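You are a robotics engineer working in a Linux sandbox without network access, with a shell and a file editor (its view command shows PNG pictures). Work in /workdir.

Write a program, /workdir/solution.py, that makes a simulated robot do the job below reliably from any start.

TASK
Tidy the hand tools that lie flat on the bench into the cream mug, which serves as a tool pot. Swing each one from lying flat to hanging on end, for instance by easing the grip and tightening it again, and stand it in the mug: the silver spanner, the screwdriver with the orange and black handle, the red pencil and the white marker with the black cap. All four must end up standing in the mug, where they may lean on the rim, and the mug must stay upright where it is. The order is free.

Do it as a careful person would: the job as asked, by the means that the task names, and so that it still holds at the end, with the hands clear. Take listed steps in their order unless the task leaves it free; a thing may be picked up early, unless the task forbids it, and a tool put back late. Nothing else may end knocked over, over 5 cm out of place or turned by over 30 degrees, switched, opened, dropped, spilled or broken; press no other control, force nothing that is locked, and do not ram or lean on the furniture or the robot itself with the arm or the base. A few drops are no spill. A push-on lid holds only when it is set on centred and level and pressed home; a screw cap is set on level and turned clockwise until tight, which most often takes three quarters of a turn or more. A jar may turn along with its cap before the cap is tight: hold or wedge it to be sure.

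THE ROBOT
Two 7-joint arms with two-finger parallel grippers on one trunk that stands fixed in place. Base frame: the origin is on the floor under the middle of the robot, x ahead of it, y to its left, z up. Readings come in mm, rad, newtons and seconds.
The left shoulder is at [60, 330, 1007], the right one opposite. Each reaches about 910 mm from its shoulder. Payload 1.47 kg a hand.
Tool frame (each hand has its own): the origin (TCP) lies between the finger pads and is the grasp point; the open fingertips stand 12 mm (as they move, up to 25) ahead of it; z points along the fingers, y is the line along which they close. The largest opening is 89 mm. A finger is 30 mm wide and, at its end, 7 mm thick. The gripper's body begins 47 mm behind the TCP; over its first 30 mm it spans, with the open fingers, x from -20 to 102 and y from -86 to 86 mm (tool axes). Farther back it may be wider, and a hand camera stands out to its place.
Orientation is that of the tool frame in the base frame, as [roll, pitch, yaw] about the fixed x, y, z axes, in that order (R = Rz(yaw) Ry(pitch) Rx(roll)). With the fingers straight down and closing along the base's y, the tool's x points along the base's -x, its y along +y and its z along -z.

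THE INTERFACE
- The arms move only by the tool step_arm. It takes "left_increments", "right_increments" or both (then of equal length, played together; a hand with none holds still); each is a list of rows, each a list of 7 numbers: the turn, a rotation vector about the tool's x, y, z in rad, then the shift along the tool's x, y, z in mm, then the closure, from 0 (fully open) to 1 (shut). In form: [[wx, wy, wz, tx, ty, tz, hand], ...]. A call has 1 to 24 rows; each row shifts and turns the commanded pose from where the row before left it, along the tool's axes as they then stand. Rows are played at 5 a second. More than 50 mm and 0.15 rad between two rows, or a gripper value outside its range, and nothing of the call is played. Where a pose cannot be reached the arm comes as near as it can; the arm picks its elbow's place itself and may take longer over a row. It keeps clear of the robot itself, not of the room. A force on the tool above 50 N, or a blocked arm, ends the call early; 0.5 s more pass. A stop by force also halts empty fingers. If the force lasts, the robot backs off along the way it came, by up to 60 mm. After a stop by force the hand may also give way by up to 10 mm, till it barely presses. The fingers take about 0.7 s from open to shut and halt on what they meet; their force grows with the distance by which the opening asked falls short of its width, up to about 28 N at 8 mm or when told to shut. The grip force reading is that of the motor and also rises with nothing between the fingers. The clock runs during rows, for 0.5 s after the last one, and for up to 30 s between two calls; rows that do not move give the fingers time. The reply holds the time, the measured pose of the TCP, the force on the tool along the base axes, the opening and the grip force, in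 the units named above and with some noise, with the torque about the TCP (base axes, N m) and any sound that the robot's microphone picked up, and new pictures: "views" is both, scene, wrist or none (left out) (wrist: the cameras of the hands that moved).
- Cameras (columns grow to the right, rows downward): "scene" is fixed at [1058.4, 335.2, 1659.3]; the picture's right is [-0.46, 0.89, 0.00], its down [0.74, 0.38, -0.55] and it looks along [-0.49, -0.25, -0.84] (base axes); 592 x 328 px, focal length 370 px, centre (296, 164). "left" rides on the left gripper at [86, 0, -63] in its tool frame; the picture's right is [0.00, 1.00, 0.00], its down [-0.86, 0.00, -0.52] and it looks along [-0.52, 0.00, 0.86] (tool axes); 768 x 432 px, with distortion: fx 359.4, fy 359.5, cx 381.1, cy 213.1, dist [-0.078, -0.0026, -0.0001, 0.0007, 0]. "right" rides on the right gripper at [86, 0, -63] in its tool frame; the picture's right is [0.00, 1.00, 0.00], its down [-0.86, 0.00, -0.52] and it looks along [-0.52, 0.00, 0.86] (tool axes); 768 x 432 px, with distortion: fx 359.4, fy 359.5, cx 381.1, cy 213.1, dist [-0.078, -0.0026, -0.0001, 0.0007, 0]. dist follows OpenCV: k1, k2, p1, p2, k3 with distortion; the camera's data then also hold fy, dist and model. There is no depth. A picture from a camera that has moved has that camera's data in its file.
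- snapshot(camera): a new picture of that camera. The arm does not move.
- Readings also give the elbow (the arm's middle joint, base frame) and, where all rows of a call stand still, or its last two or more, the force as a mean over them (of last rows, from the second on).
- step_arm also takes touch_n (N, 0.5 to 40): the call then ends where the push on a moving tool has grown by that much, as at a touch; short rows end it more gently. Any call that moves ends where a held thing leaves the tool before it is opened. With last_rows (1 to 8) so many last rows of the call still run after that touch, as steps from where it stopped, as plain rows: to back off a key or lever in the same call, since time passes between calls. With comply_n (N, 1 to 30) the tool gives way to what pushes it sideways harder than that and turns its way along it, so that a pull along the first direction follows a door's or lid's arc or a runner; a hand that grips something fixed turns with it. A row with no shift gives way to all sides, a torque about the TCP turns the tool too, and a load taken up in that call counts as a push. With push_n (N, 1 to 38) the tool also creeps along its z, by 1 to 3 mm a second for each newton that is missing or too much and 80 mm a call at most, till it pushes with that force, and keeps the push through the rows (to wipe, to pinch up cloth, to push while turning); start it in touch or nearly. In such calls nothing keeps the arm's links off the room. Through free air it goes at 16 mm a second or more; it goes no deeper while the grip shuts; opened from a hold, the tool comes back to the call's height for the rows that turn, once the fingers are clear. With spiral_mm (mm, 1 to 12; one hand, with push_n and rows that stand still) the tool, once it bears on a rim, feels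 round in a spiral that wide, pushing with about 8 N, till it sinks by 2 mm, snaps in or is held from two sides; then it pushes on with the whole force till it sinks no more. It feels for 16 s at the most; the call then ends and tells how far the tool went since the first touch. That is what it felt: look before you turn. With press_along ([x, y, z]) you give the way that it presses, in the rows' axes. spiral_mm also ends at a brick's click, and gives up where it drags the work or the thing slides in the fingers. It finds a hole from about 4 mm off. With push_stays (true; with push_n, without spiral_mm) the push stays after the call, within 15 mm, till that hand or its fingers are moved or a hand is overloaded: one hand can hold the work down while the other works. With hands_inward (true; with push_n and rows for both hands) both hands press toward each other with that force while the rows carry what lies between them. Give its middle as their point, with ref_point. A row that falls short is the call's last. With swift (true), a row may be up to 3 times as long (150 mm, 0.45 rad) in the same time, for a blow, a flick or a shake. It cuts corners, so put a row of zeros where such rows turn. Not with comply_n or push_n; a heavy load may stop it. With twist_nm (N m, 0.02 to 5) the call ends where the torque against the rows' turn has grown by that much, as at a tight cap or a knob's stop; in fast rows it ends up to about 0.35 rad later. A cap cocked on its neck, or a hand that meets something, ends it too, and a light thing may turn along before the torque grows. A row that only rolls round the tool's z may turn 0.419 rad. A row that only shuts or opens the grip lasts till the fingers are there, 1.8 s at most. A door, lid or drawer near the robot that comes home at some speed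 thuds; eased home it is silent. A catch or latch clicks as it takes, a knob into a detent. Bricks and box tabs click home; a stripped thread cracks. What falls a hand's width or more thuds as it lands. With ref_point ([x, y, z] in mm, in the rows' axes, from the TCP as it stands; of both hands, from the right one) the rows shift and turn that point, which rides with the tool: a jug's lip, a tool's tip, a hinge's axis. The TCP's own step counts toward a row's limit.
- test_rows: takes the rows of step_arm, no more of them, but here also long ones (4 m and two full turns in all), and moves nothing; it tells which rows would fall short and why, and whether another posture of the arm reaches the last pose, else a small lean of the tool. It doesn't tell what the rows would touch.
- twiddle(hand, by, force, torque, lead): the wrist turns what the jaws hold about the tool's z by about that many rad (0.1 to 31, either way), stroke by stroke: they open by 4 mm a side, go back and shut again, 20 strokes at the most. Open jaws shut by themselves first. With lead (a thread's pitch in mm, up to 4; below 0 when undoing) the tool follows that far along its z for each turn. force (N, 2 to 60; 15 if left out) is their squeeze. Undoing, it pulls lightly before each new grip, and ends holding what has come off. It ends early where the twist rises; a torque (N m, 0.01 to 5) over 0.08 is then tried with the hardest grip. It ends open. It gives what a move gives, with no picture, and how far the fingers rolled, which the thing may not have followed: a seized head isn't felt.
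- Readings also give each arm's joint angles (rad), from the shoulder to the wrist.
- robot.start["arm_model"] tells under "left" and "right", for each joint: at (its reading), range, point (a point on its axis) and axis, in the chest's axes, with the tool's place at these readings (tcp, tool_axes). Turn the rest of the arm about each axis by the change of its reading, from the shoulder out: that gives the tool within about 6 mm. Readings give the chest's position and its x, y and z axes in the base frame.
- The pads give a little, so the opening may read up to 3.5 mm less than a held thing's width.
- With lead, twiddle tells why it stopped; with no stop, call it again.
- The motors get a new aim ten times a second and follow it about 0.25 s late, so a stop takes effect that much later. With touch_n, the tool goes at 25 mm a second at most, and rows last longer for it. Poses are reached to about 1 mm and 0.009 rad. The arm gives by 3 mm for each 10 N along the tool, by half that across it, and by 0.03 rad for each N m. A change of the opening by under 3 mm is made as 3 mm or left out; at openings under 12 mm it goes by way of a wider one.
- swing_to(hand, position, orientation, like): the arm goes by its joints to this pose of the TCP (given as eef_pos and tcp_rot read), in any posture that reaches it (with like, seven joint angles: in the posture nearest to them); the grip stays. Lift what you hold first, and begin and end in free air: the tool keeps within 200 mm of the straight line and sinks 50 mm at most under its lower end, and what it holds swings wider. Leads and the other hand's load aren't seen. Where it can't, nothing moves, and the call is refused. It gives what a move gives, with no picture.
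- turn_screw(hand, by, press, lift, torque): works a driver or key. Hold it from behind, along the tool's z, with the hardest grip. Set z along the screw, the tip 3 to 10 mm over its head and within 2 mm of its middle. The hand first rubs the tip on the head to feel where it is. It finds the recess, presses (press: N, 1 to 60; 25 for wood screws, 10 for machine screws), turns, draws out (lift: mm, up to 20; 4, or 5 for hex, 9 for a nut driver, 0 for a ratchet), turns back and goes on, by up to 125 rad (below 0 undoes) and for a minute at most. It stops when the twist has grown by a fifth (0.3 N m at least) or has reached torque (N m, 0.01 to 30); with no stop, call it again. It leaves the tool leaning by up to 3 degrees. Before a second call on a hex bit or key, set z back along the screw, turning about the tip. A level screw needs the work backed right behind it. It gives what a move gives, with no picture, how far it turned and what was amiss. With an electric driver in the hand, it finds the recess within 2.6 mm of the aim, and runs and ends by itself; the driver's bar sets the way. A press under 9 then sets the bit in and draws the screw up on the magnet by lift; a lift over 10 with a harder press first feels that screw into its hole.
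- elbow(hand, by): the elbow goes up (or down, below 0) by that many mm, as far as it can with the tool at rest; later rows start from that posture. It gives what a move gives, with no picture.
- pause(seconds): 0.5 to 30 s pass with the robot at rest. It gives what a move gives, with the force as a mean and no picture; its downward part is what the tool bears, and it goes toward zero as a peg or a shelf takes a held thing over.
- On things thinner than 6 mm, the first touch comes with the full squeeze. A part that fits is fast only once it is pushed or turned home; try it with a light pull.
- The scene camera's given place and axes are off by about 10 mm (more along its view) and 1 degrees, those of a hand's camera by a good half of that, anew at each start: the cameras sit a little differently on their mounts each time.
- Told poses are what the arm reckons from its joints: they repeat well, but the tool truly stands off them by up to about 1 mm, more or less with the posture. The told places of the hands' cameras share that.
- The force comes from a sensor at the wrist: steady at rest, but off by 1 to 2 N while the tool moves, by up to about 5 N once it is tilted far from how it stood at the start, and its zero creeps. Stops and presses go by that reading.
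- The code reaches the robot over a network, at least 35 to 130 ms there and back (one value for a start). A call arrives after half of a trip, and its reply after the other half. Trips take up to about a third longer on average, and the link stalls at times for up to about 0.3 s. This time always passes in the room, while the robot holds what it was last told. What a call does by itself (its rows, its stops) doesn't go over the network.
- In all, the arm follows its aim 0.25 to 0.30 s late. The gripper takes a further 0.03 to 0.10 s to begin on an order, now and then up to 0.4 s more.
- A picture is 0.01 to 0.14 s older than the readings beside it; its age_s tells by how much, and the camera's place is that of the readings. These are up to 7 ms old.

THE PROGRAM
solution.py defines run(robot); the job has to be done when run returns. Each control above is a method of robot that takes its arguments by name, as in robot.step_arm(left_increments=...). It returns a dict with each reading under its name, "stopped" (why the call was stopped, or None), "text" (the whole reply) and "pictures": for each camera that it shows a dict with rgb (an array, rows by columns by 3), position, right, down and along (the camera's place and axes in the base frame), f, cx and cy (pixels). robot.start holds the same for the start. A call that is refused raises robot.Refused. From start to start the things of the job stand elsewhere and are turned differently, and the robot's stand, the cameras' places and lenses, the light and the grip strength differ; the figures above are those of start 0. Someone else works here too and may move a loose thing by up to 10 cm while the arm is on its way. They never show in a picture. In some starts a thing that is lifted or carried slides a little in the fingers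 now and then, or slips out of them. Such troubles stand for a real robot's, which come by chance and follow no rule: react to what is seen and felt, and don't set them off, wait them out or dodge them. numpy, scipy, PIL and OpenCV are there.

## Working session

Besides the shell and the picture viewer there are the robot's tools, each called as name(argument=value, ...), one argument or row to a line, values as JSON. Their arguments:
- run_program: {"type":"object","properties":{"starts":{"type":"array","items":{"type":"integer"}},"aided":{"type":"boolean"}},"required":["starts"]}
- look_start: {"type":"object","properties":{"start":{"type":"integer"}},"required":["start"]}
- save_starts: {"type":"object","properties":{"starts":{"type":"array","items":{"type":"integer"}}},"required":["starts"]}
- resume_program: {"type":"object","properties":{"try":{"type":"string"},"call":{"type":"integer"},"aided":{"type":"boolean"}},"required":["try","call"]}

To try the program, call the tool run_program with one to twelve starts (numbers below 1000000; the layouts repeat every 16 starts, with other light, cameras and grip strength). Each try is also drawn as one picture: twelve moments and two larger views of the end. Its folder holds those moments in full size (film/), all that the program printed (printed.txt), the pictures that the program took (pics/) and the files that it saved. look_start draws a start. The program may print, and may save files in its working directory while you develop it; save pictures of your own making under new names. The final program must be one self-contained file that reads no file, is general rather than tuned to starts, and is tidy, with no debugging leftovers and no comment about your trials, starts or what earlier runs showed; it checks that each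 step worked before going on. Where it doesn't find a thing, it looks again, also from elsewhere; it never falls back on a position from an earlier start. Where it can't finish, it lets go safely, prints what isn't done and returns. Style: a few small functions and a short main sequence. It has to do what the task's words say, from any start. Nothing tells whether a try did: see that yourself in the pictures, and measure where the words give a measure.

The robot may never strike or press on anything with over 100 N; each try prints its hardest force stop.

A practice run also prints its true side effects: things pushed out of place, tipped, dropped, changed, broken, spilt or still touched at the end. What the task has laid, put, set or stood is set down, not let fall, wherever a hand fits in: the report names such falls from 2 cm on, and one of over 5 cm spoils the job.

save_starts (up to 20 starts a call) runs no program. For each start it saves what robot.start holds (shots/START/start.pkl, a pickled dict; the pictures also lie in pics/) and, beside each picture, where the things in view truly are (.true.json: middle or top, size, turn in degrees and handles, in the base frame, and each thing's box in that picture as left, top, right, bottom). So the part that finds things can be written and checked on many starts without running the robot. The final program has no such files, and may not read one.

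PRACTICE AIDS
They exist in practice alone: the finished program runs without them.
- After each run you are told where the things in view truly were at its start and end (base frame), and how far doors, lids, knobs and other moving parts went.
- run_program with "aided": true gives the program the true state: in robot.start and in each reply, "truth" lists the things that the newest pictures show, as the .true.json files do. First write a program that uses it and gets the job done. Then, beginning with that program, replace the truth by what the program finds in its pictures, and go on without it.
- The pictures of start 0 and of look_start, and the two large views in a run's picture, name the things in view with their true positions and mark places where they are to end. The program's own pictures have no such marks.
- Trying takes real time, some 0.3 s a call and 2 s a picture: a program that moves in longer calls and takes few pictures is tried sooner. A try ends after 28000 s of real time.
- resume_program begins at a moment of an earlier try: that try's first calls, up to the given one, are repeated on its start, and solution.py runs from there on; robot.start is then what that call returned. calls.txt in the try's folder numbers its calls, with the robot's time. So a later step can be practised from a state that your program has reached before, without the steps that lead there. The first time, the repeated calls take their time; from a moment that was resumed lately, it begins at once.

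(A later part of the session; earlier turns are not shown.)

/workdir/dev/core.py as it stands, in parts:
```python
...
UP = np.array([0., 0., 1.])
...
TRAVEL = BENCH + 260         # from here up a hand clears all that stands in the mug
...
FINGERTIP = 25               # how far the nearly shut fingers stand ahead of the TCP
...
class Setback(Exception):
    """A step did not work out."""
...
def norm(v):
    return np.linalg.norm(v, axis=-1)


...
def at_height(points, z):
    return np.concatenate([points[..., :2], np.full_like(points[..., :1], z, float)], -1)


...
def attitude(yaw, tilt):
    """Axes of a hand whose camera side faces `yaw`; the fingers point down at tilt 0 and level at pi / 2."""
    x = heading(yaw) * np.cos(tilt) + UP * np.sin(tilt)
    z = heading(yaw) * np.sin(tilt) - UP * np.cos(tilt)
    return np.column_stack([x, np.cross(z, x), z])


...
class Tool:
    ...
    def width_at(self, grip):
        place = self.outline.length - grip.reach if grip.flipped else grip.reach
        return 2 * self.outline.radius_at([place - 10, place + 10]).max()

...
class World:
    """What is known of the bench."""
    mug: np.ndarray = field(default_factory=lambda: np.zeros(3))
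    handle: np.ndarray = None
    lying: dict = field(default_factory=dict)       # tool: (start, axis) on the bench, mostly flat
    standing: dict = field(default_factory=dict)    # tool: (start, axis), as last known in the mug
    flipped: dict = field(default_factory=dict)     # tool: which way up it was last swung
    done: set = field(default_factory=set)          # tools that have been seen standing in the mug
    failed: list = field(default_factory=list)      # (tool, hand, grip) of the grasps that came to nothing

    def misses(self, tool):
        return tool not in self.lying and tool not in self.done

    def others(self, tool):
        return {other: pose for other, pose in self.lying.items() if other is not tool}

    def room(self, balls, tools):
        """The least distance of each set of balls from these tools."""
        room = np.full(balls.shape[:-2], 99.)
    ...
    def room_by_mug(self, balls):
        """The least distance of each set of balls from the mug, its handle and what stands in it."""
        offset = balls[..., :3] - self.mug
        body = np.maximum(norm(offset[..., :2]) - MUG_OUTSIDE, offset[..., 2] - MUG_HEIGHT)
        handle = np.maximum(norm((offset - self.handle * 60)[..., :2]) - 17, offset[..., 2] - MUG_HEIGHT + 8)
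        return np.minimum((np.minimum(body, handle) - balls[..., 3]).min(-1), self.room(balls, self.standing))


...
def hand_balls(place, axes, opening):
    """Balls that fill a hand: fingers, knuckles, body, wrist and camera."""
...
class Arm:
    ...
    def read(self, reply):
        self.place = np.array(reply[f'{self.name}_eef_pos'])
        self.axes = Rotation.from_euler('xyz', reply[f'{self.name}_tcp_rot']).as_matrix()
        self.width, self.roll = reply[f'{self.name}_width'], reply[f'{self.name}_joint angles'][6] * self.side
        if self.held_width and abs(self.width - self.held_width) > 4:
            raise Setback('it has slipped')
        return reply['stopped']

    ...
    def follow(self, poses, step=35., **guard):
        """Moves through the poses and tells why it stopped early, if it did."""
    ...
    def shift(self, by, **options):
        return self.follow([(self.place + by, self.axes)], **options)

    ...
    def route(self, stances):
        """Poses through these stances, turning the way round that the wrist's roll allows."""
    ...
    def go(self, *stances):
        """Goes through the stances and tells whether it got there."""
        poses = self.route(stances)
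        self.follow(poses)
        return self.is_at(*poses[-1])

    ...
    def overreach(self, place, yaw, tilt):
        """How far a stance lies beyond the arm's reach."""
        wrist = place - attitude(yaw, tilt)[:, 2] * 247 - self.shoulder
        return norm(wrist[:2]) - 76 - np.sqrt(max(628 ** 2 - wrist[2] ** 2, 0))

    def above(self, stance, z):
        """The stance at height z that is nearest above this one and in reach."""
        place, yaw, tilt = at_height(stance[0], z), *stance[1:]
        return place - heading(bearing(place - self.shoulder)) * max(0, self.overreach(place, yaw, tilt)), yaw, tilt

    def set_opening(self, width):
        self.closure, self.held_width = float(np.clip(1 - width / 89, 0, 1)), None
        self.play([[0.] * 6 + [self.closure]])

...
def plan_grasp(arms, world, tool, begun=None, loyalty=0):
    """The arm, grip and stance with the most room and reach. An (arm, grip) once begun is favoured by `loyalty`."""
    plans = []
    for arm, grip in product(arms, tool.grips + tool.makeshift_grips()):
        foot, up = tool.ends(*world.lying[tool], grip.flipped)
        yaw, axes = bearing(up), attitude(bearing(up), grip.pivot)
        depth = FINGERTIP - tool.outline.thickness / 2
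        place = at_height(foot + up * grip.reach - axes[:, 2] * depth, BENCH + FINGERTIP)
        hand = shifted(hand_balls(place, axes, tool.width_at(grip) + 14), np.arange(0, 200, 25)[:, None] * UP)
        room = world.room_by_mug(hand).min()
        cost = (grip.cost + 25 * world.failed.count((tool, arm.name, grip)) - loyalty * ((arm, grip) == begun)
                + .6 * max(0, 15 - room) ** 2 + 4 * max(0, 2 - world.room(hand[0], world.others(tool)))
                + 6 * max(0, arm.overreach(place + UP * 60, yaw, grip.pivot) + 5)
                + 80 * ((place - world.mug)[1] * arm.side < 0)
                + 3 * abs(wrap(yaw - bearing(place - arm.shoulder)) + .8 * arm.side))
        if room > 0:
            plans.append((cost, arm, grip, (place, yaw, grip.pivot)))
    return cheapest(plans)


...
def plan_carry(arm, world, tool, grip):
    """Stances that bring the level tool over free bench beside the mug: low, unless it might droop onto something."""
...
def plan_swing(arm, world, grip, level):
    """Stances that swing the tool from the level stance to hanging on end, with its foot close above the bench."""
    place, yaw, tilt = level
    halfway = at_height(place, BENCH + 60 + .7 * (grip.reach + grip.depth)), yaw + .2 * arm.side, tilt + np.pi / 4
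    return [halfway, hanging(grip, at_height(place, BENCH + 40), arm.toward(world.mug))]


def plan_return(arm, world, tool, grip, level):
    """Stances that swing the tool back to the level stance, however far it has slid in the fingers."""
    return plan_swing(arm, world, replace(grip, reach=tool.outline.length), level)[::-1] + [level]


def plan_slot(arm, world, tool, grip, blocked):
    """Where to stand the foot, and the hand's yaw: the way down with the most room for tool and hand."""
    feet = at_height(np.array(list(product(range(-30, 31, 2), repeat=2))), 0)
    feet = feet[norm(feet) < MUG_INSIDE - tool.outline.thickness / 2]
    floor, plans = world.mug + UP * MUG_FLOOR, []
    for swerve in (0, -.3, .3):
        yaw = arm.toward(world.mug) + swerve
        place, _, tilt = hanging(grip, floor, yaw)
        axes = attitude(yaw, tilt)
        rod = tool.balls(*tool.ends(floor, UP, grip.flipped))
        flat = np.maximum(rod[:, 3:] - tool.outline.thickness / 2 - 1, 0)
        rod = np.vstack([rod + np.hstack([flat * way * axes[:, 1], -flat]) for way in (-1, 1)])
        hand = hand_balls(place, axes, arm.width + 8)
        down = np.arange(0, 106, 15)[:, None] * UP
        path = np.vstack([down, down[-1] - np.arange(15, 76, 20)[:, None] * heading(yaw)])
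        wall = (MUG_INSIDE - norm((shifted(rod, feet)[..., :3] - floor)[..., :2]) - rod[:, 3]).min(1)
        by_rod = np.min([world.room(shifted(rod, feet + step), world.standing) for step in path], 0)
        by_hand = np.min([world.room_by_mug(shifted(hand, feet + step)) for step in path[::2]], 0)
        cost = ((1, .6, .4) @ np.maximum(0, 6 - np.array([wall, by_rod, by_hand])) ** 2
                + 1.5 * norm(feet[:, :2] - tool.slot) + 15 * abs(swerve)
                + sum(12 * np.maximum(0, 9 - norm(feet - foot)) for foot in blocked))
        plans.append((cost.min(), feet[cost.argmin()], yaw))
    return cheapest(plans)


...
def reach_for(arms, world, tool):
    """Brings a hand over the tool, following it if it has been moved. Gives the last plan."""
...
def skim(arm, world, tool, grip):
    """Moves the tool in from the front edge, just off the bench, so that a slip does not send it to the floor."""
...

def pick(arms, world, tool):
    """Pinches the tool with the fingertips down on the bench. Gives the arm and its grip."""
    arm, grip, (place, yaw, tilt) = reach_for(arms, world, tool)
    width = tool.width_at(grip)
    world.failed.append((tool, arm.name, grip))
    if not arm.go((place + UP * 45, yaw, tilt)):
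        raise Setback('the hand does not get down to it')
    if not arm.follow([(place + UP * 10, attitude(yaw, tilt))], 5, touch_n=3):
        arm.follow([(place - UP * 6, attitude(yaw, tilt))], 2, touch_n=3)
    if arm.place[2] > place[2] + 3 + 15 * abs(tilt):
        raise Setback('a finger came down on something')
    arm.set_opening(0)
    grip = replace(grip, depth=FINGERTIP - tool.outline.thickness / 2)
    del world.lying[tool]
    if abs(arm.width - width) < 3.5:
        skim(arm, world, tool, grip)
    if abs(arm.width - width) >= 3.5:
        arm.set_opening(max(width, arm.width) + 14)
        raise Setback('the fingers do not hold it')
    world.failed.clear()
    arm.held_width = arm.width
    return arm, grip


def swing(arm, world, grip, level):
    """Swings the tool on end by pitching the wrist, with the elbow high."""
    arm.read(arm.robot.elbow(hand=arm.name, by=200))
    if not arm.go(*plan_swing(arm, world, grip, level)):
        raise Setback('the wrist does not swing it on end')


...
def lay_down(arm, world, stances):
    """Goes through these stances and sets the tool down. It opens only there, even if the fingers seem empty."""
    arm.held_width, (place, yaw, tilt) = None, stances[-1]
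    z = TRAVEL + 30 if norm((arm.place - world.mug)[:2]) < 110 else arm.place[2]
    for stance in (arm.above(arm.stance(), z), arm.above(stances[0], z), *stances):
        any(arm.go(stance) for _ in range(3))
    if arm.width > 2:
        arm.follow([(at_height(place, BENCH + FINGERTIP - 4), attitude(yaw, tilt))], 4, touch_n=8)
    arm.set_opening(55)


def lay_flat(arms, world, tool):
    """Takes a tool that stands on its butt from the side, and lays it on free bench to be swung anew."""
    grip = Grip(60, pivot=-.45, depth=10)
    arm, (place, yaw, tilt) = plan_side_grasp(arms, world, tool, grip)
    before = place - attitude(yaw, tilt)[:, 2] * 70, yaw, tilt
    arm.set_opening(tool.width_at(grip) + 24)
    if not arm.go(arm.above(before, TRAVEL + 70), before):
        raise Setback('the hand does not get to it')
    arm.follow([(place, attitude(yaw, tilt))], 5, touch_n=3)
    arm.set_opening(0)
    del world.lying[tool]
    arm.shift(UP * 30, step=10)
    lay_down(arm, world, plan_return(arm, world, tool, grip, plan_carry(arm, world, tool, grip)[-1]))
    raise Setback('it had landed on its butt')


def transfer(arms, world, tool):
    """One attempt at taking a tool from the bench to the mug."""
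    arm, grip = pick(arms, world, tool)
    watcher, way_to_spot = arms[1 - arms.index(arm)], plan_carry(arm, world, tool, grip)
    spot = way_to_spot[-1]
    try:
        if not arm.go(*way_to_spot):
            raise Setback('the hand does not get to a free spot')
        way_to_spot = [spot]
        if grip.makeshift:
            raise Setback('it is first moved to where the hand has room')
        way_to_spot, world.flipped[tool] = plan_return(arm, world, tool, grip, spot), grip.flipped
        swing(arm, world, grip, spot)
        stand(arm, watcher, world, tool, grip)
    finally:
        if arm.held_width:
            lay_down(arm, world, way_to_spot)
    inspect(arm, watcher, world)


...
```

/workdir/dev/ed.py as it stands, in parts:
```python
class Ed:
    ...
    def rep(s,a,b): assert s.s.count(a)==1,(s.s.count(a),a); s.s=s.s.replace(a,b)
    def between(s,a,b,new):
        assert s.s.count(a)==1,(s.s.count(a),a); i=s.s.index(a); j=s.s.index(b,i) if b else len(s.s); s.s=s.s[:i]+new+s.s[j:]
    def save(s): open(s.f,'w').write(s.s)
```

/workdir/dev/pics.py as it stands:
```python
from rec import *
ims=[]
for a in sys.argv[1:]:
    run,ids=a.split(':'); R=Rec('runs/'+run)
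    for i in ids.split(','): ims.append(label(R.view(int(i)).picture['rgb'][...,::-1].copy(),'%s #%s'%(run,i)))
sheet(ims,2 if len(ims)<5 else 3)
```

View /workdir/runs/023_start90/film.png

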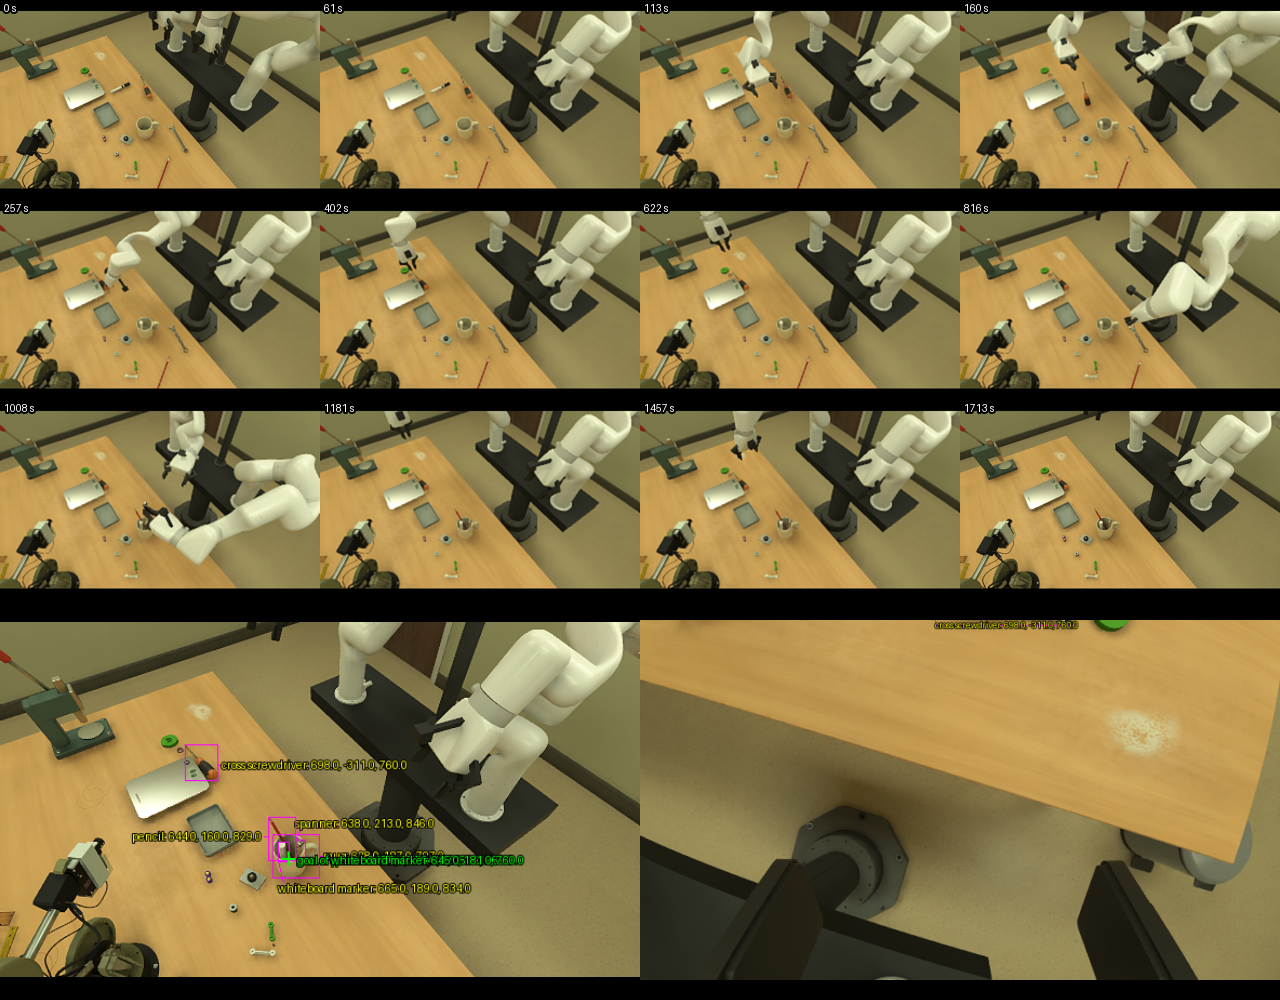

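```bash
cd /workdir; awk '$1>=68 && $1<=132' runs/023_start90/log.txt | grep -E '      |PRINT|SHORT' | awk '($1<=81)||($1>=118)' | cut -c1-170; python3 dev/pics.py 023_start90:39,38,36,37; grep -E 'plan_grasp|PRINT|STOP' runs/023_start90/log.txt | awk '$1>160 && $1<520' | cut -c1-170
```

```text
 68  137.6       step_ r [ 606 -119  785] w 6.0 q [-0.2  0.7  0.6  1.9 -0.3  0.6  2.3] elb 1212 F [ 0.  0. -1.]  
 69  143.5       step_ r [ 637 -115  820] w 6.0 q [-0.1  1.   0.9  1.2 -0.7  1.4  0.1] elb 1133 F [ 0. -0. -1.]  
 70  146.3       step_ r [ 637 -115  820] w 6.0 q [-0.3  1.   1.   1.5 -1.   1.3 -1. ] elb 1151 F [ 0. -0. -1.]  
 71  148.0       elbow r [ 637 -115  821] w 6.0 q [ 0.3  0.7  0.1  1.5 -0.3  1.  -1.3] elb 1204 F [-0.  0. -0.]  
 72  151.5       step_ r [ 636 -125  919] w 6.0 q [-0.6  0.8  0.7  1.8  1.1  1.1 -2.3] elb 1189 F [-2.  1. -3.]  
 73  155.5       swing l [ 436  120 1024] w 88.7 q [ 0.7 -0.5  0.1  2.8 -2.   0.9  2.4] elb 1289 F [-0.  0.  0.]  
 75  157.4       step_ r [638   8 993] w 0.0 q [-0.4  0.7  0.8  1.7  1.2  0.9 -2.1] elb 1208 F [-2.  1. -2.] STOP stopped in row 5 (right hand): the held thing left the t
 76  158.3       step_ r [638   8 993] w 0.0 q [-0.4  0.7  0.8  1.7  1.2  0.9 -2.1] elb 1208 F [-2.  1. -2.]  
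 77  159.9       step_ r [ 636 -126  993] w 0.0 q [-0.6  0.6  0.8  1.8  1.1  1.1 -2.2] elb 1221 F [-2.  1. -2.]  
 78  160.7       step_ r [ 636 -125  996] w 0.0 q [-0.6  0.6  0.8  1.8  1.1  1.1 -2.1] elb 1222 F [-2.  1. -2.]  
 79  162.9       step_ r [ 637 -115  961] w 0.0 q [-0.2  0.5  0.5  1.5  0.4  1.1 -1.6] elb 1237 F [ 0.  0. -1.]  
 80  165.0       step_ r [ 637 -116  820] w 0.0 q [ 0.2  0.7  0.2  1.5 -0.4  1.  -1.3] elb 1204 F [ 0. -0.  0.]  
 81  166.2       step_ r [ 637 -116  820] w 55.3 q [ 0.2  0.7  0.2  1.5 -0.4  1.  -1.3] elb 1204 F [0. 0. 0.]  
 81  166.2 PRINT screwdriver: it has slipped
118  230.9       step_ r [ 399 -330 1100] w 88.7 q [-0.1 -0.9 -0.   2.5  0.2  1.  -0.4] elb 1238 F [-0.  1.  1.]  
119  235.2       step_ r [ 399 -330 1100] w 54.7 q [-0.1 -0.9 -0.   2.5  0.2  1.  -0.4] elb 1238 F [-0.  1.  0.]  
120  239.3       step_ r [ 616 -104  847] w 54.7 q [ 0.6  0.6 -0.6  2.   1.8  1.2 -2.4] elb 1229 F [-1.  1. -1.]  
121  243.1       step_ r [632 -44 813] w 54.7 q [ 0.6  0.7 -0.5  1.9  1.9  1.1 -2.4] elb 1199 F [-2.  1. -1.]  
122  244.9       step_ r [633 -45 813] w 34.0 q [ 0.6  0.7 -0.5  1.9  1.9  1.1 -2.4] elb 1199 F [-1.  1. -1.]  
123  246.3       step_ r [633 -44 843] w 34.0 q [ 0.7  0.6 -0.5  1.9  1.8  1.1 -2.3] elb 1215 F [-1.  1. -2.]  
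124  247.5       step_ r [633 -44 843] w 34.0 q [ 0.7  0.6 -0.5  1.9  1.8  1.1 -2.3] elb 1215 F [-1.  1. -2.]  
125  249.3       step_ r [ 659 -189  843] w 34.0 q [ 0.3  0.9 -0.6  1.6  1.5  1.6 -2.4] elb 1167 F [-1.  1. -2.]  
126  250.8       step_ r [ 659 -189  974] w 0.0 q [ 0.4  0.6 -0.7  1.6  1.4  1.6 -2.2] elb 1219 F [-1.  1. -2.] STOP stopped in row 5 (right hand): the held thing left th
126  250.8 SHORT right [ 660. -189.  996.] [87. 64.] by [ -0.   0. -22.] 0.0
127  251.7       step_ r [ 660 -189  995] w 0.0 q [ 0.4  0.6 -0.7  1.6  1.4  1.6 -2.1] elb 1225 F [-1.  1. -1.]  
128  253.9       step_ r [ 660 -179  961] w 0.0 q [ 0.7  0.7 -0.8  1.3  0.8  1.5 -1.9] elb 1213 F [ 0.  0. -0.]  
129  256.7       step_ r [ 660 -180  820] w 0.0 q [ 1.1  1.  -1.   1.5  0.4  1.  -1.8] elb 1138 F [ 0. -0.  1.]  
130  258.0       step_ r [ 660 -180  820] w 55.3 q [ 1.1  1.  -1.   1.5  0.4  1.  -1.8] elb 1138 F [ 0. -0.  1.]  
130  258.0 PRINT screwdriver: it had landed on its butt
131  260.5       step_ r [ 653 -158 1070] w 55.3 q [ 1.   0.8 -1.2  1.   0.3  1.6 -1.8] elb 1194 F [-0. -0.  0.]  
132  263.2       swing r [ 400 -330 1100] w 55.3 q [-0.1 -0.9 -0.   2.5  0.2  1.  -0.4] elb 1239 F [-0.  1.  1.]  
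167  318.4 plan_grasp right (129, False, -0.2, False) [ 704.8 -336.5  775. ] yaw -83 (0.1s)
171  327.1 plan_grasp right (129, False, -0.2, False) [ 705.2 -333.6  775. ] yaw -83 (0.1s)
173  330.8       step_ r [ 705 -334  795] w 19.6 q [-0.3  0.8  0.3  1.4 -0.   1.   1.4] elb 1166 F [0. 0. 0.] STOP stopped in row 8 (right hand): the force on the tool ch
173  330.8 PRINT screwdriver: a finger came down on something
210  392.5 plan_grasp right (145, False, -0.2, False) [ 706.9 -352.3  775. ] yaw -83 (0.1s)
214  401.9 plan_grasp right (145, False, -0.2, False) [ 706.8 -348.5  775. ] yaw -83 (0.1s)
216  405.8       step_ r [ 708 -349  792] w 20.1 q [-0.3  0.9  0.2  1.3  0.   1.   1.4] elb 1160 F [-0. -0.  0.] STOP stopped in row 7 (right hand): the force on the tool
216  405.8 PRINT screwdriver: a finger came down on something
253  468.2 plan_grasp right (129, False, -0.2, False) [ 704.9 -336.5  775. ] yaw -83 (0.0s)
257  476.8 plan_grasp right (129, False, -0.2, False) [ 704.8 -333.8  775. ] yaw -83 (0.1s)
259  480.4       step_ r [ 704 -333  795] w 19.6 q [-0.3  0.8  0.3  1.3 -0.   1.   1.4] elb 1165 F [-0.  0.  0.] STOP stopped in row 7 (right hand): the force on the tool
259  480.4 PRINT screwdriver: a finger came down on something
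296  540.8 plan_grasp right (145, False, -0.2, False) [ 706.5 -351.5  775. ] yaw -83 (0.1s)
300  550.1 plan_grasp right (145, False, -0.2, False) [ 707.  -348.9  775. ] yaw -82 (0.0s)
302  554.1       step_ r [ 707 -349  792] w 20.4 q [-0.3  0.8  0.3  1.3  0.   1.   1.3] elb 1161 F [0. 0. 1.] STOP stopped in row 8 (right hand): the force on the tool ch
302  554.1 PRINT screwdriver: a finger came down on something
339  615.2 plan_grasp right (129, False, -0.2, False) [ 704.9 -336.3  775. ] yaw -83 (0.0s)
343  623.7 plan_grasp right (129, False, -0.2, False) [ 704.6 -333.   775. ] yaw -82 (0.0s)
345  627.2       step_ r [ 704 -334  795] w 20.4 q [-0.3  0.8  0.3  1.3  0.   1.   1.4] elb 1165 F [-1.  0.  1.] STOP stopped in row 7 (right hand): the force on the tool
345  627.2 PRINT screwdriver: a finger came down on something
382  687.5 plan_grasp right (145, False, -0.2, False) [ 706.6 -352.3  775. ] yaw -83 (0.0s)
386  696.9 plan_grasp right (145, False, -0.2, False) [ 706.9 -348.9  775. ] yaw -82 (0.0s)
388  701.4       step_ r [ 707 -349  792] w 19.2 q [-0.3  0.9  0.2  1.3  0.   1.   1.4] elb 1161 F [-1.  0.  0.] STOP stopped in row 7 (right hand): the force on the tool
388  701.4 PRINT screwdriver: a finger came down on something
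425  762.1 plan_grasp right (129, False, -0.2, False) [ 704.8 -336.6  775. ] yaw -83 (0.1s)
429  770.9 plan_grasp right (129, False, -0.2, False) [ 705.  -332.9  775. ] yaw -83 (0.1s)
431  774.5       step_ r [ 705 -332  795] w 20.1 q [-0.3  0.8  0.3  1.3 -0.   1.   1.4] elb 1165 F [-0.  1.  0.] STOP stopped in row 8 (right hand): the force on the tool
431  774.5 PRINT screwdriver: a finger came down on something
436  783.1 plan_grasp left (147, True, 0.0, False) [738.1 442.4 775. ] yaw 34 (0.0s)
440  789.4 plan_grasp left (147, True, 0.0, False) [735.2 439.3 775. ] yaw 34 (0.0s)
443  795.3       step_ l [735 439 776] w 21.6 q [-0.2  1.   0.   1.1 -0.   1.   0.5] elb 1128 F [-0.  0.  0.] STOP stopped in row 8 (left hand): the force on the tool cha
445  797.3 PRINT pencil: the fingers do not hold it
461  822.1 plan_grasp left (147, False, 0.0, False) [609.2 423.  775. ] yaw -145 (0.0s)
465  831.1 plan_grasp left (147, False, 0.0, False) [608.9 421.9 775. ] yaw -145 (0.0s)
468  836.9       step_ l [609 422 776] w 21.6 q [ 0.1  0.6 -0.3  1.9  0.3  0.7 -2.9] elb 1225 F [-0. -0. -0.] STOP stopped in row 8 (left hand): the force on the tool cha
476  852.8       step_ l [ 625  362 1010] w 0.0 q [-0.6  0.4  0.1  2.   1.6  1.5 -2.4] elb 1256 F [-0. -0. -0.] STOP stopped in row 1 (left hand): the held thing left the
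481  860.9 PRINT pencil: it has slipped
507  906.9 plan_grasp left (147, True, 0.0, False) [617.6 368.7 775. ] yaw -57 (0.0s)
511  913.7 plan_grasp left (147, True, 0.0, False) [616.5 369.5 775. ] yaw -56 (0.0s)
514  919.4       step_ l [617 370 776] w 21.2 q [ 0.   0.6 -0.1  1.9  0.1  0.7 -1.1] elb 1228 F [-0. -0.  0.] STOP stopped in row 7 (left hand): the force on the tool cha
```

View /workdir/tmp/a.png

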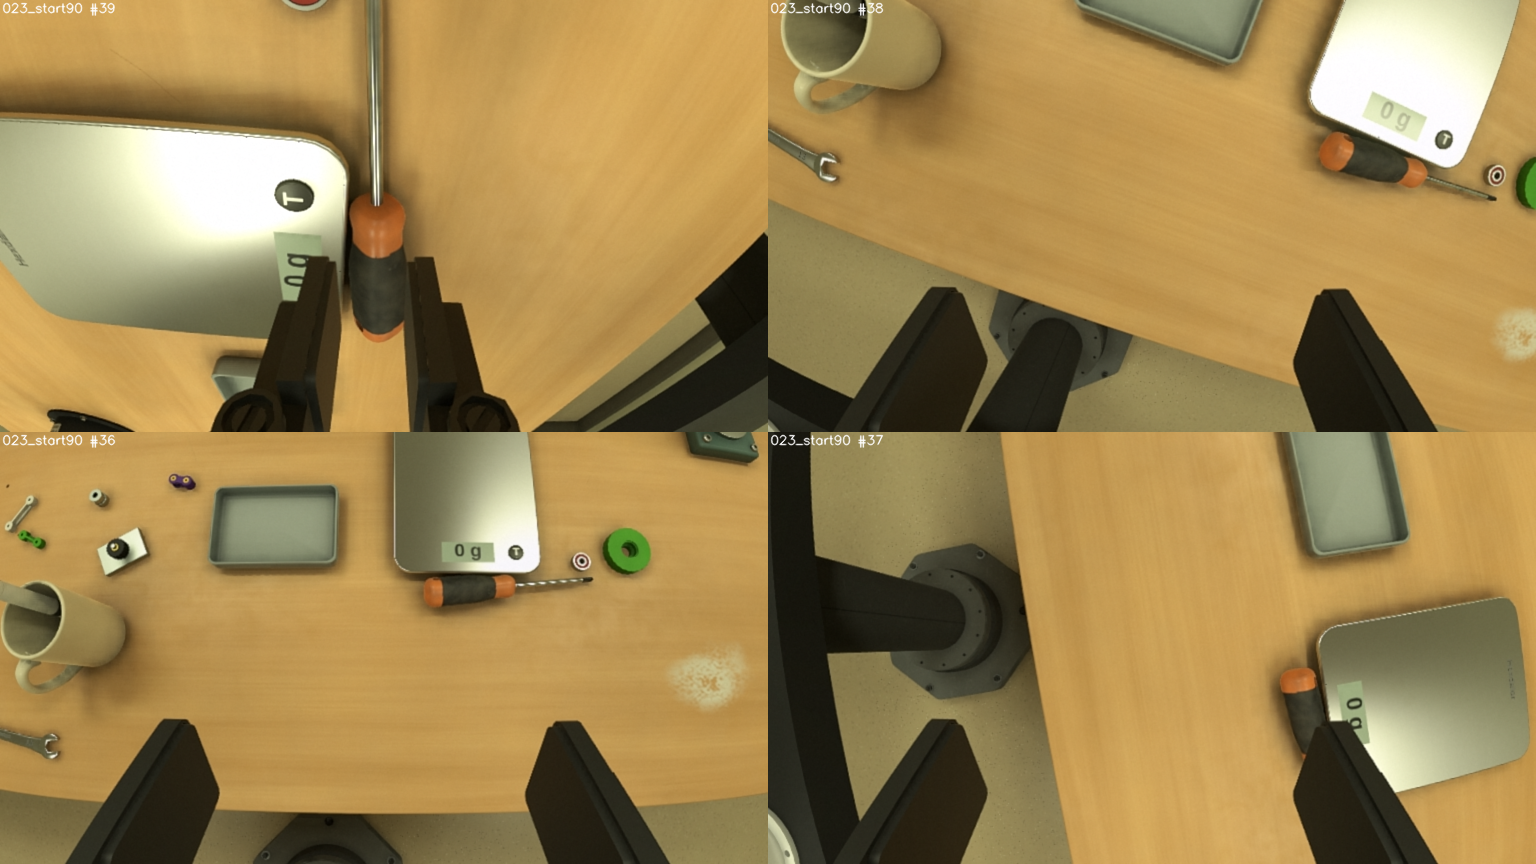

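```bash
cd /workdir/dev; cat ed.py; cat exp2.py; cd ..; grep -v '      ' runs/023_start81/log.txt | grep -B6 -A10 'came down' | cut -c1-180; grep 'came down' runs/0{12,15,17,18,19,20}*/log.txt | cut -c1-150
```

```text
class Ed:
    def __init__(s,f='dev/core.py'): s.f=f; s.s=open(f).read()
    def rep(s,a,b): assert s.s.count(a)==1,(s.s.count(a),a); s.s=s.s.replace(a,b)
    def between(s,a,b,new):
        assert s.s.count(a)==1,(s.s.count(a),a); i=s.s.index(a); j=s.s.index(b,i) if b else len(s.s); s.s=s.s[:i]+new+s.s[j:]
    def save(s): open(s.f,'w').write(s.s)

# staged: the marker is in the mug and the screwdriver was lost after its swing
def run(robot):
    arms, world = [Arm(robot, 'left'), Arm(robot, 'right')], World()
    for arm in arms:
        arm.park()
    search_bench(arms, world)
    world.flipped[TOOLS[0]] = world.flipped[TOOLS[1]] = False
    tidy(arms, world, TOOLS[1])
    print([t.name for t in world.done])
 62  118.9 find_mug [13, 14, 15] 0.52 [679.5  73.8 750. ] err [-0.1 -0.4] (0.4s)
 62  118.9 find_handle 116 true 116.0 (0.0s)
 62  118.9 find_standing marker [13, 14, 15] 0.60 mid [696.  80. 837.] ax [  3.  -1. 100.] err [-1.9 -0.6  3.2] (1.1s)
 62  118.9 plan_grasp right (129, False, -0.2, False) [ 590. -225.  775.] yaw -89 (0.1s)
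 66  126.8 find_lying screwdriver [16] 0.68 mid [ 590. -196.  766.] ax [   1. -100.    0.] err [0.1 3.5 0.5] (0.3s)
 66  126.8 plan_grasp right (129, False, -0.2, False) [ 590.4 -224.6  775. ] yaw -89 (0.1s)
 68  130.0 PRINT screwdriver: a finger came down on something
 84  154.3 find_lying screwdriver [17, 18, 19, 20] 0.18 mid [772. 777. 766.] ax [   1. -100.    0.] err [ 174.3 1049.4    0.5] (1.3s)
 95  171.9 find_lying screwdriver [21, 22, 23, 24] 0.49 mid [ 598. -268.  766.] ax [   2. -100.    0.] err [0.4 4.2 0.5] (1.3s)
 95  171.9 plan_grasp right (145, False, -0.2, False) [ 599.3 -311.9  775. ] yaw -88 (0.1s)
 99  180.2 find_lying screwdriver [25] 0.73 mid [ 598. -269.  766.] ax [   2. -100.    0.] err [0.2 2.8 0.5] (0.7s)
 99  180.2 plan_grasp right (145, False, -0.2, False) [ 599.2 -313.3  775. ] yaw -88 (0.1s)
104  187.7 plan_carry [ 671. -205.  820.] h 820 (0.4s)
110  205.2 find_mug [26] 0.51 [682.   73.4 750. ] err [ 2.4 -0.9] (0.1s)
112  206.7 find_held screwdriver [26, 27] 0.48 reach 146 pivot -9 depth 17 mid [673. -86. 966.] ax [  1.   5. 100.] err [ 1.6  2.7 -2.3] (0.8s)
112  206.7 plan_slot [ -4. -14.   0.] swerve 0.0 (0.8s)
114  209.9 find_held screwdriver [26, 28] 0.46 reach 145 pivot -8 depth 19 mid [678.  66. 963.] ax [  1.   6. 100.] err [ 1.3  3.1 -1.1] (1.2s)
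runs/017_start43/log.txt:101  190.8 PRINT pencil: a finger came down on something
runs/020_start76/log.txt: 66  129.4 PRINT screwdriver: a finger came down on something
```

```bash
cd /workdir; cat > tmp/e.py <<'EOF'
import sys; sys.path.insert(0,'dev')
from ed import Ed
e=Ed()
e.rep('''    failed: list = field(default_factory=list)      # (tool, hand, grip) of the grasps that came to nothing
''','''    failed: list = field(default_factory=list)      # (tool, hand, grip) of the grasps that came to nothing
    bumps: list = field(default_factory=list)       # places where a finger came down on something
''')
e.rep('''                + 6 * max(0, arm.overreach(place + UP * 60, yaw, grip.pivot) + 5)
''','''                + 2 * sum(max(0, 50 - norm(place - bump)) for bump in world.bumps)
                + 6 * max(0, arm.overreach(place + UP * 60, yaw, grip.pivot) + 5)
''')
e.between('def plan_return(','def plan_slot(','''def plan_return(arm, world, grip, level):
    """Stances that swing the tool back to the level stance."""
    return plan_swing(arm, world, grip, level)[::-1] + [level]


''')
e.between('def pick(','def swing(','''def touch_down(arm, world, tool, grip, stance):
    """Sets the fingertips down astride the tool. For a makeshift grip they need not get down to the bench."""
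    place, yaw, tilt = stance
    if not arm.go((place + UP * 45, yaw, tilt)):
        raise Setback('the hand does not get down to it')
    if not arm.follow([(place + UP * 10, attitude(yaw, tilt))], 5, touch_n=3):
        arm.follow([(place - UP * 6, attitude(yaw, tilt))], 2, touch_n=3)
    short = arm.place[2] - place[2]
    if short > 3 + 15 * abs(tilt):
        world.bumps.append(place)
        if not grip.makeshift or short > .7 * min(tool.width_at(grip), tool.outline.thickness):
            raise Setback('a finger came down on something')
        arm.shift(UP * 2)


def pick(arms, world, tool):
    """Pinches the tool between the fingertips. Gives the arm and its grip."""
    arm, grip, stance = reach_for(arms, world, tool)
    world.failed.append((tool, arm.name, grip))
    touch_down(arm, world, tool, grip, stance)
    arm.set_opening(0)
    width, grip = tool.width_at(grip), replace(grip, depth=FINGERTIP - tool.outline.thickness / 2)
    del world.lying[tool]
    if abs(arm.width - width) < 3.5:
        skim(arm, world, tool, grip)
    if abs(arm.width - width) >= 3.5:
        arm.set_opening(max(width, arm.width) + 14)
        raise Setback('the fingers do not hold it')
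    arm.held_width, world.failed, world.bumps = arm.width, [], []
    return arm, grip


''')
e.rep('''    z = TRAVEL + 30 if norm((arm.place - world.mug)[:2]) < 110 else arm.place[2]
''','''    hands = np.array([hand_balls(*pose, arm.width) for pose in arm.route([arm.above(stances[0], arm.place[2])])])
    tight = norm((arm.place - world.mug)[:2]) < 110 or world.room_by_mug(hands).min() < 10
    z = TRAVEL + 30 if tight else arm.place[2]
''')
e.rep('''    arm.shift(UP * 30, step=10)
    lay_down(arm, world, plan_return(arm, world, tool, grip, plan_carry(arm, world, tool, grip)[-1]))
''','''    arm.follow([(point + UP * 25, attitude(yaw, tilt)) for point in (place, at_height(before[0], place[2]))], 15)
    lay_down(arm, world, plan_return(arm, world, grip, plan_carry(arm, world, tool, grip)[-1]))
''')
e.rep('''        way_to_spot, world.flipped[tool] = plan_return(arm, world, tool, grip, spot), grip.flipped
''','''        way_to_spot = plan_return(arm, world, replace(grip, reach=tool.outline.length), spot)      # it may slide
        world.flipped[tool] = grip.flipped
''')
e.save()
EOF
python3 tmp/e.py; cat dev/core.py dev/exp2.py dev/wrap.py > solution.py; python3 -c "import ast;ast.parse(open('solution.py').read())"; awk 'length>120' dev/core.py; sed -n '128,134p' runs/023_start90/calls.txt | cut -c1-100;  sed -n '80,86p' runs/023_start90/calls.txt | cut -c1-100
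```

```text
128 253.9 s step_arm
129 256.7 s step_arm
130 258.0 s step_arm
131 260.5 s step_arm
132 263.2 s swing_to
133 264.2 s step_arm
134 265.1 s swing_to
80 165.0 s step_arm
81 166.2 s step_arm
82 168.6 s step_arm
83 171.2 s swing_to
84 172.2 s step_arm
85 176.2 s swing_to
86 177.1 s step_arm
```

resume_program(
  try="023_start90",
  call=134,
  aided=true,
)

```text
start 90: the program ran to its end; ended at 665 s after 230 calls; force stops 0; side effects: none; picture: runs/024_start90/film.png
truly, at the start (base frame, mm): spanner middle [521.0, 305.0, 754.0], turned -98.0 degrees; mug middle [628.0, 187.0, 797.0], turned 161.0 degrees; cross screwdriver middle [480.0, -96.0, 765.0], turned -104.0 degrees; pencil middle [687.0, 407.0, 754.0], turned 34.0 degrees; whiteboard marker middle [627.0, -176.0, 759.0], turned -90.0 degrees; black marker cap middle [570.0, -176.0, 759.0], turned -90.0 degrees
truly, at the end (base frame, mm): spanner middle [521.0, 305.0, 754.0], turned -98.0 degrees; mug middle [628.0, 187.0, 797.0], turned 161.0 degrees; cross screwdriver middle [645.0, 162.0, 858.0], turned -80.0 degrees; pencil middle [687.0, 407.0, 754.0], turned 34.0 degrees; whiteboard marker middle [665.0, 189.0, 834.0], turned 45.0 degrees; black marker cap middle [664.0, 190.0, 777.0], turned 45.0 degrees
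truly, parts that move: home key slides from 0 (shut) to 2 (open) mm: -0 at the start, -0 to -0 on the way, -0 at the end; shutter key slides from 0 (shut) to 2 (open) mm: -0 at the start, -0 to -0 on the way, -0 at the end; tilt down key slides from 0 (shut) to 2 (open) mm: -0 at the start, -0 to -0 on the way, -0 at the end; tilt up key slides from 0 (shut) to 2 (open) mm: -0 at the start, -0 to -0 on the way, -0 at the end; elbow down key slides from 0 (shut) to 2 (open) mm: -0 at the start, -0 to -0 on the way, -0 at the end; lens focus ring turns from 0 (shut) to 120 (open) degrees: 0 at the start, 0 to 0 on the way, 0 at the end; camera head turns from 0 (shut) to 40 (open) degrees: 0 at the start, 0 to 0 on the way, 0 at the end; parts scale tare button slides from 0 (shut) to 2 (open) mm: -0 at the start, -0 to -0 on the way, -0 at the end
screwdriver: a finger came down on something
screwdriver: a finger came down on something
screwdriver: it is first moved to where the hand has room
screwdriver: it has slipped
['screwdriver', 'marker']
```

resume_program(
  try="023_start90",
  call=85,
  aided=true,
)

```text
start 90: the program ran to its end; ended at 409 s after 129 calls; force stops 0; side effects: none; picture: runs/025_start90/film.png
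truly, at the start (base frame, mm): spanner middle [521.0, 305.0, 754.0], turned -98.0 degrees; mug middle [628.0, 187.0, 797.0], turned 161.0 degrees; cross screwdriver middle [480.0, -96.0, 765.0], turned -104.0 degrees; pencil middle [687.0, 407.0, 754.0], turned 34.0 degrees; whiteboard marker middle [627.0, -176.0, 759.0], turned -90.0 degrees; black marker cap middle [570.0, -176.0, 759.0], turned -90.0 degrees
truly, at the end (base frame, mm): spanner middle [521.0, 305.0, 754.0], turned -98.0 degrees; mug middle [628.0, 187.0, 797.0], turned 161.0 degrees; cross screwdriver middle [640.0, 167.0, 858.0], turned -76.0 degrees; pencil middle [687.0, 407.0, 754.0], turned 34.0 degrees; whiteboard marker middle [665.0, 189.0, 834.0], turned 45.0 degrees; black marker cap middle [664.0, 190.0, 777.0], turned 45.0 degrees
truly, parts that move: home key slides from 0 (shut) to 2 (open) mm: -0 at the start, -0 to -0 on the way, -0 at the end; shutter key slides from 0 (shut) to 2 (open) mm: -0 at the start, -0 to -0 on the way, -0 at the end; tilt down key slides from 0 (shut) to 2 (open) mm: -0 at the start, -0 to -0 on the way, -0 at the end; tilt up key slides from 0 (shut) to 2 (open) mm: -0 at the start, -0 to -0 on the way, -0 at the end; elbow down key slides from 0 (shut) to 2 (open) mm: -0 at the start, -0 to -0 on the way, -0 at the end; lens focus ring turns from 0 (shut) to 120 (open) degrees: 0 at the start, 0 to 0 on the way, 0 at the end; camera head turns from 0 (shut) to 40 (open) degrees: 0 at the start, 0 to 0 on the way, 0 at the end; parts scale tare button slides from 0 (shut) to 2 (open) mm: -0 at the start, -0 to -0 on the way, -0 at the end
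screwdriver: it had landed on its butt
['screwdriver', 'marker']
```

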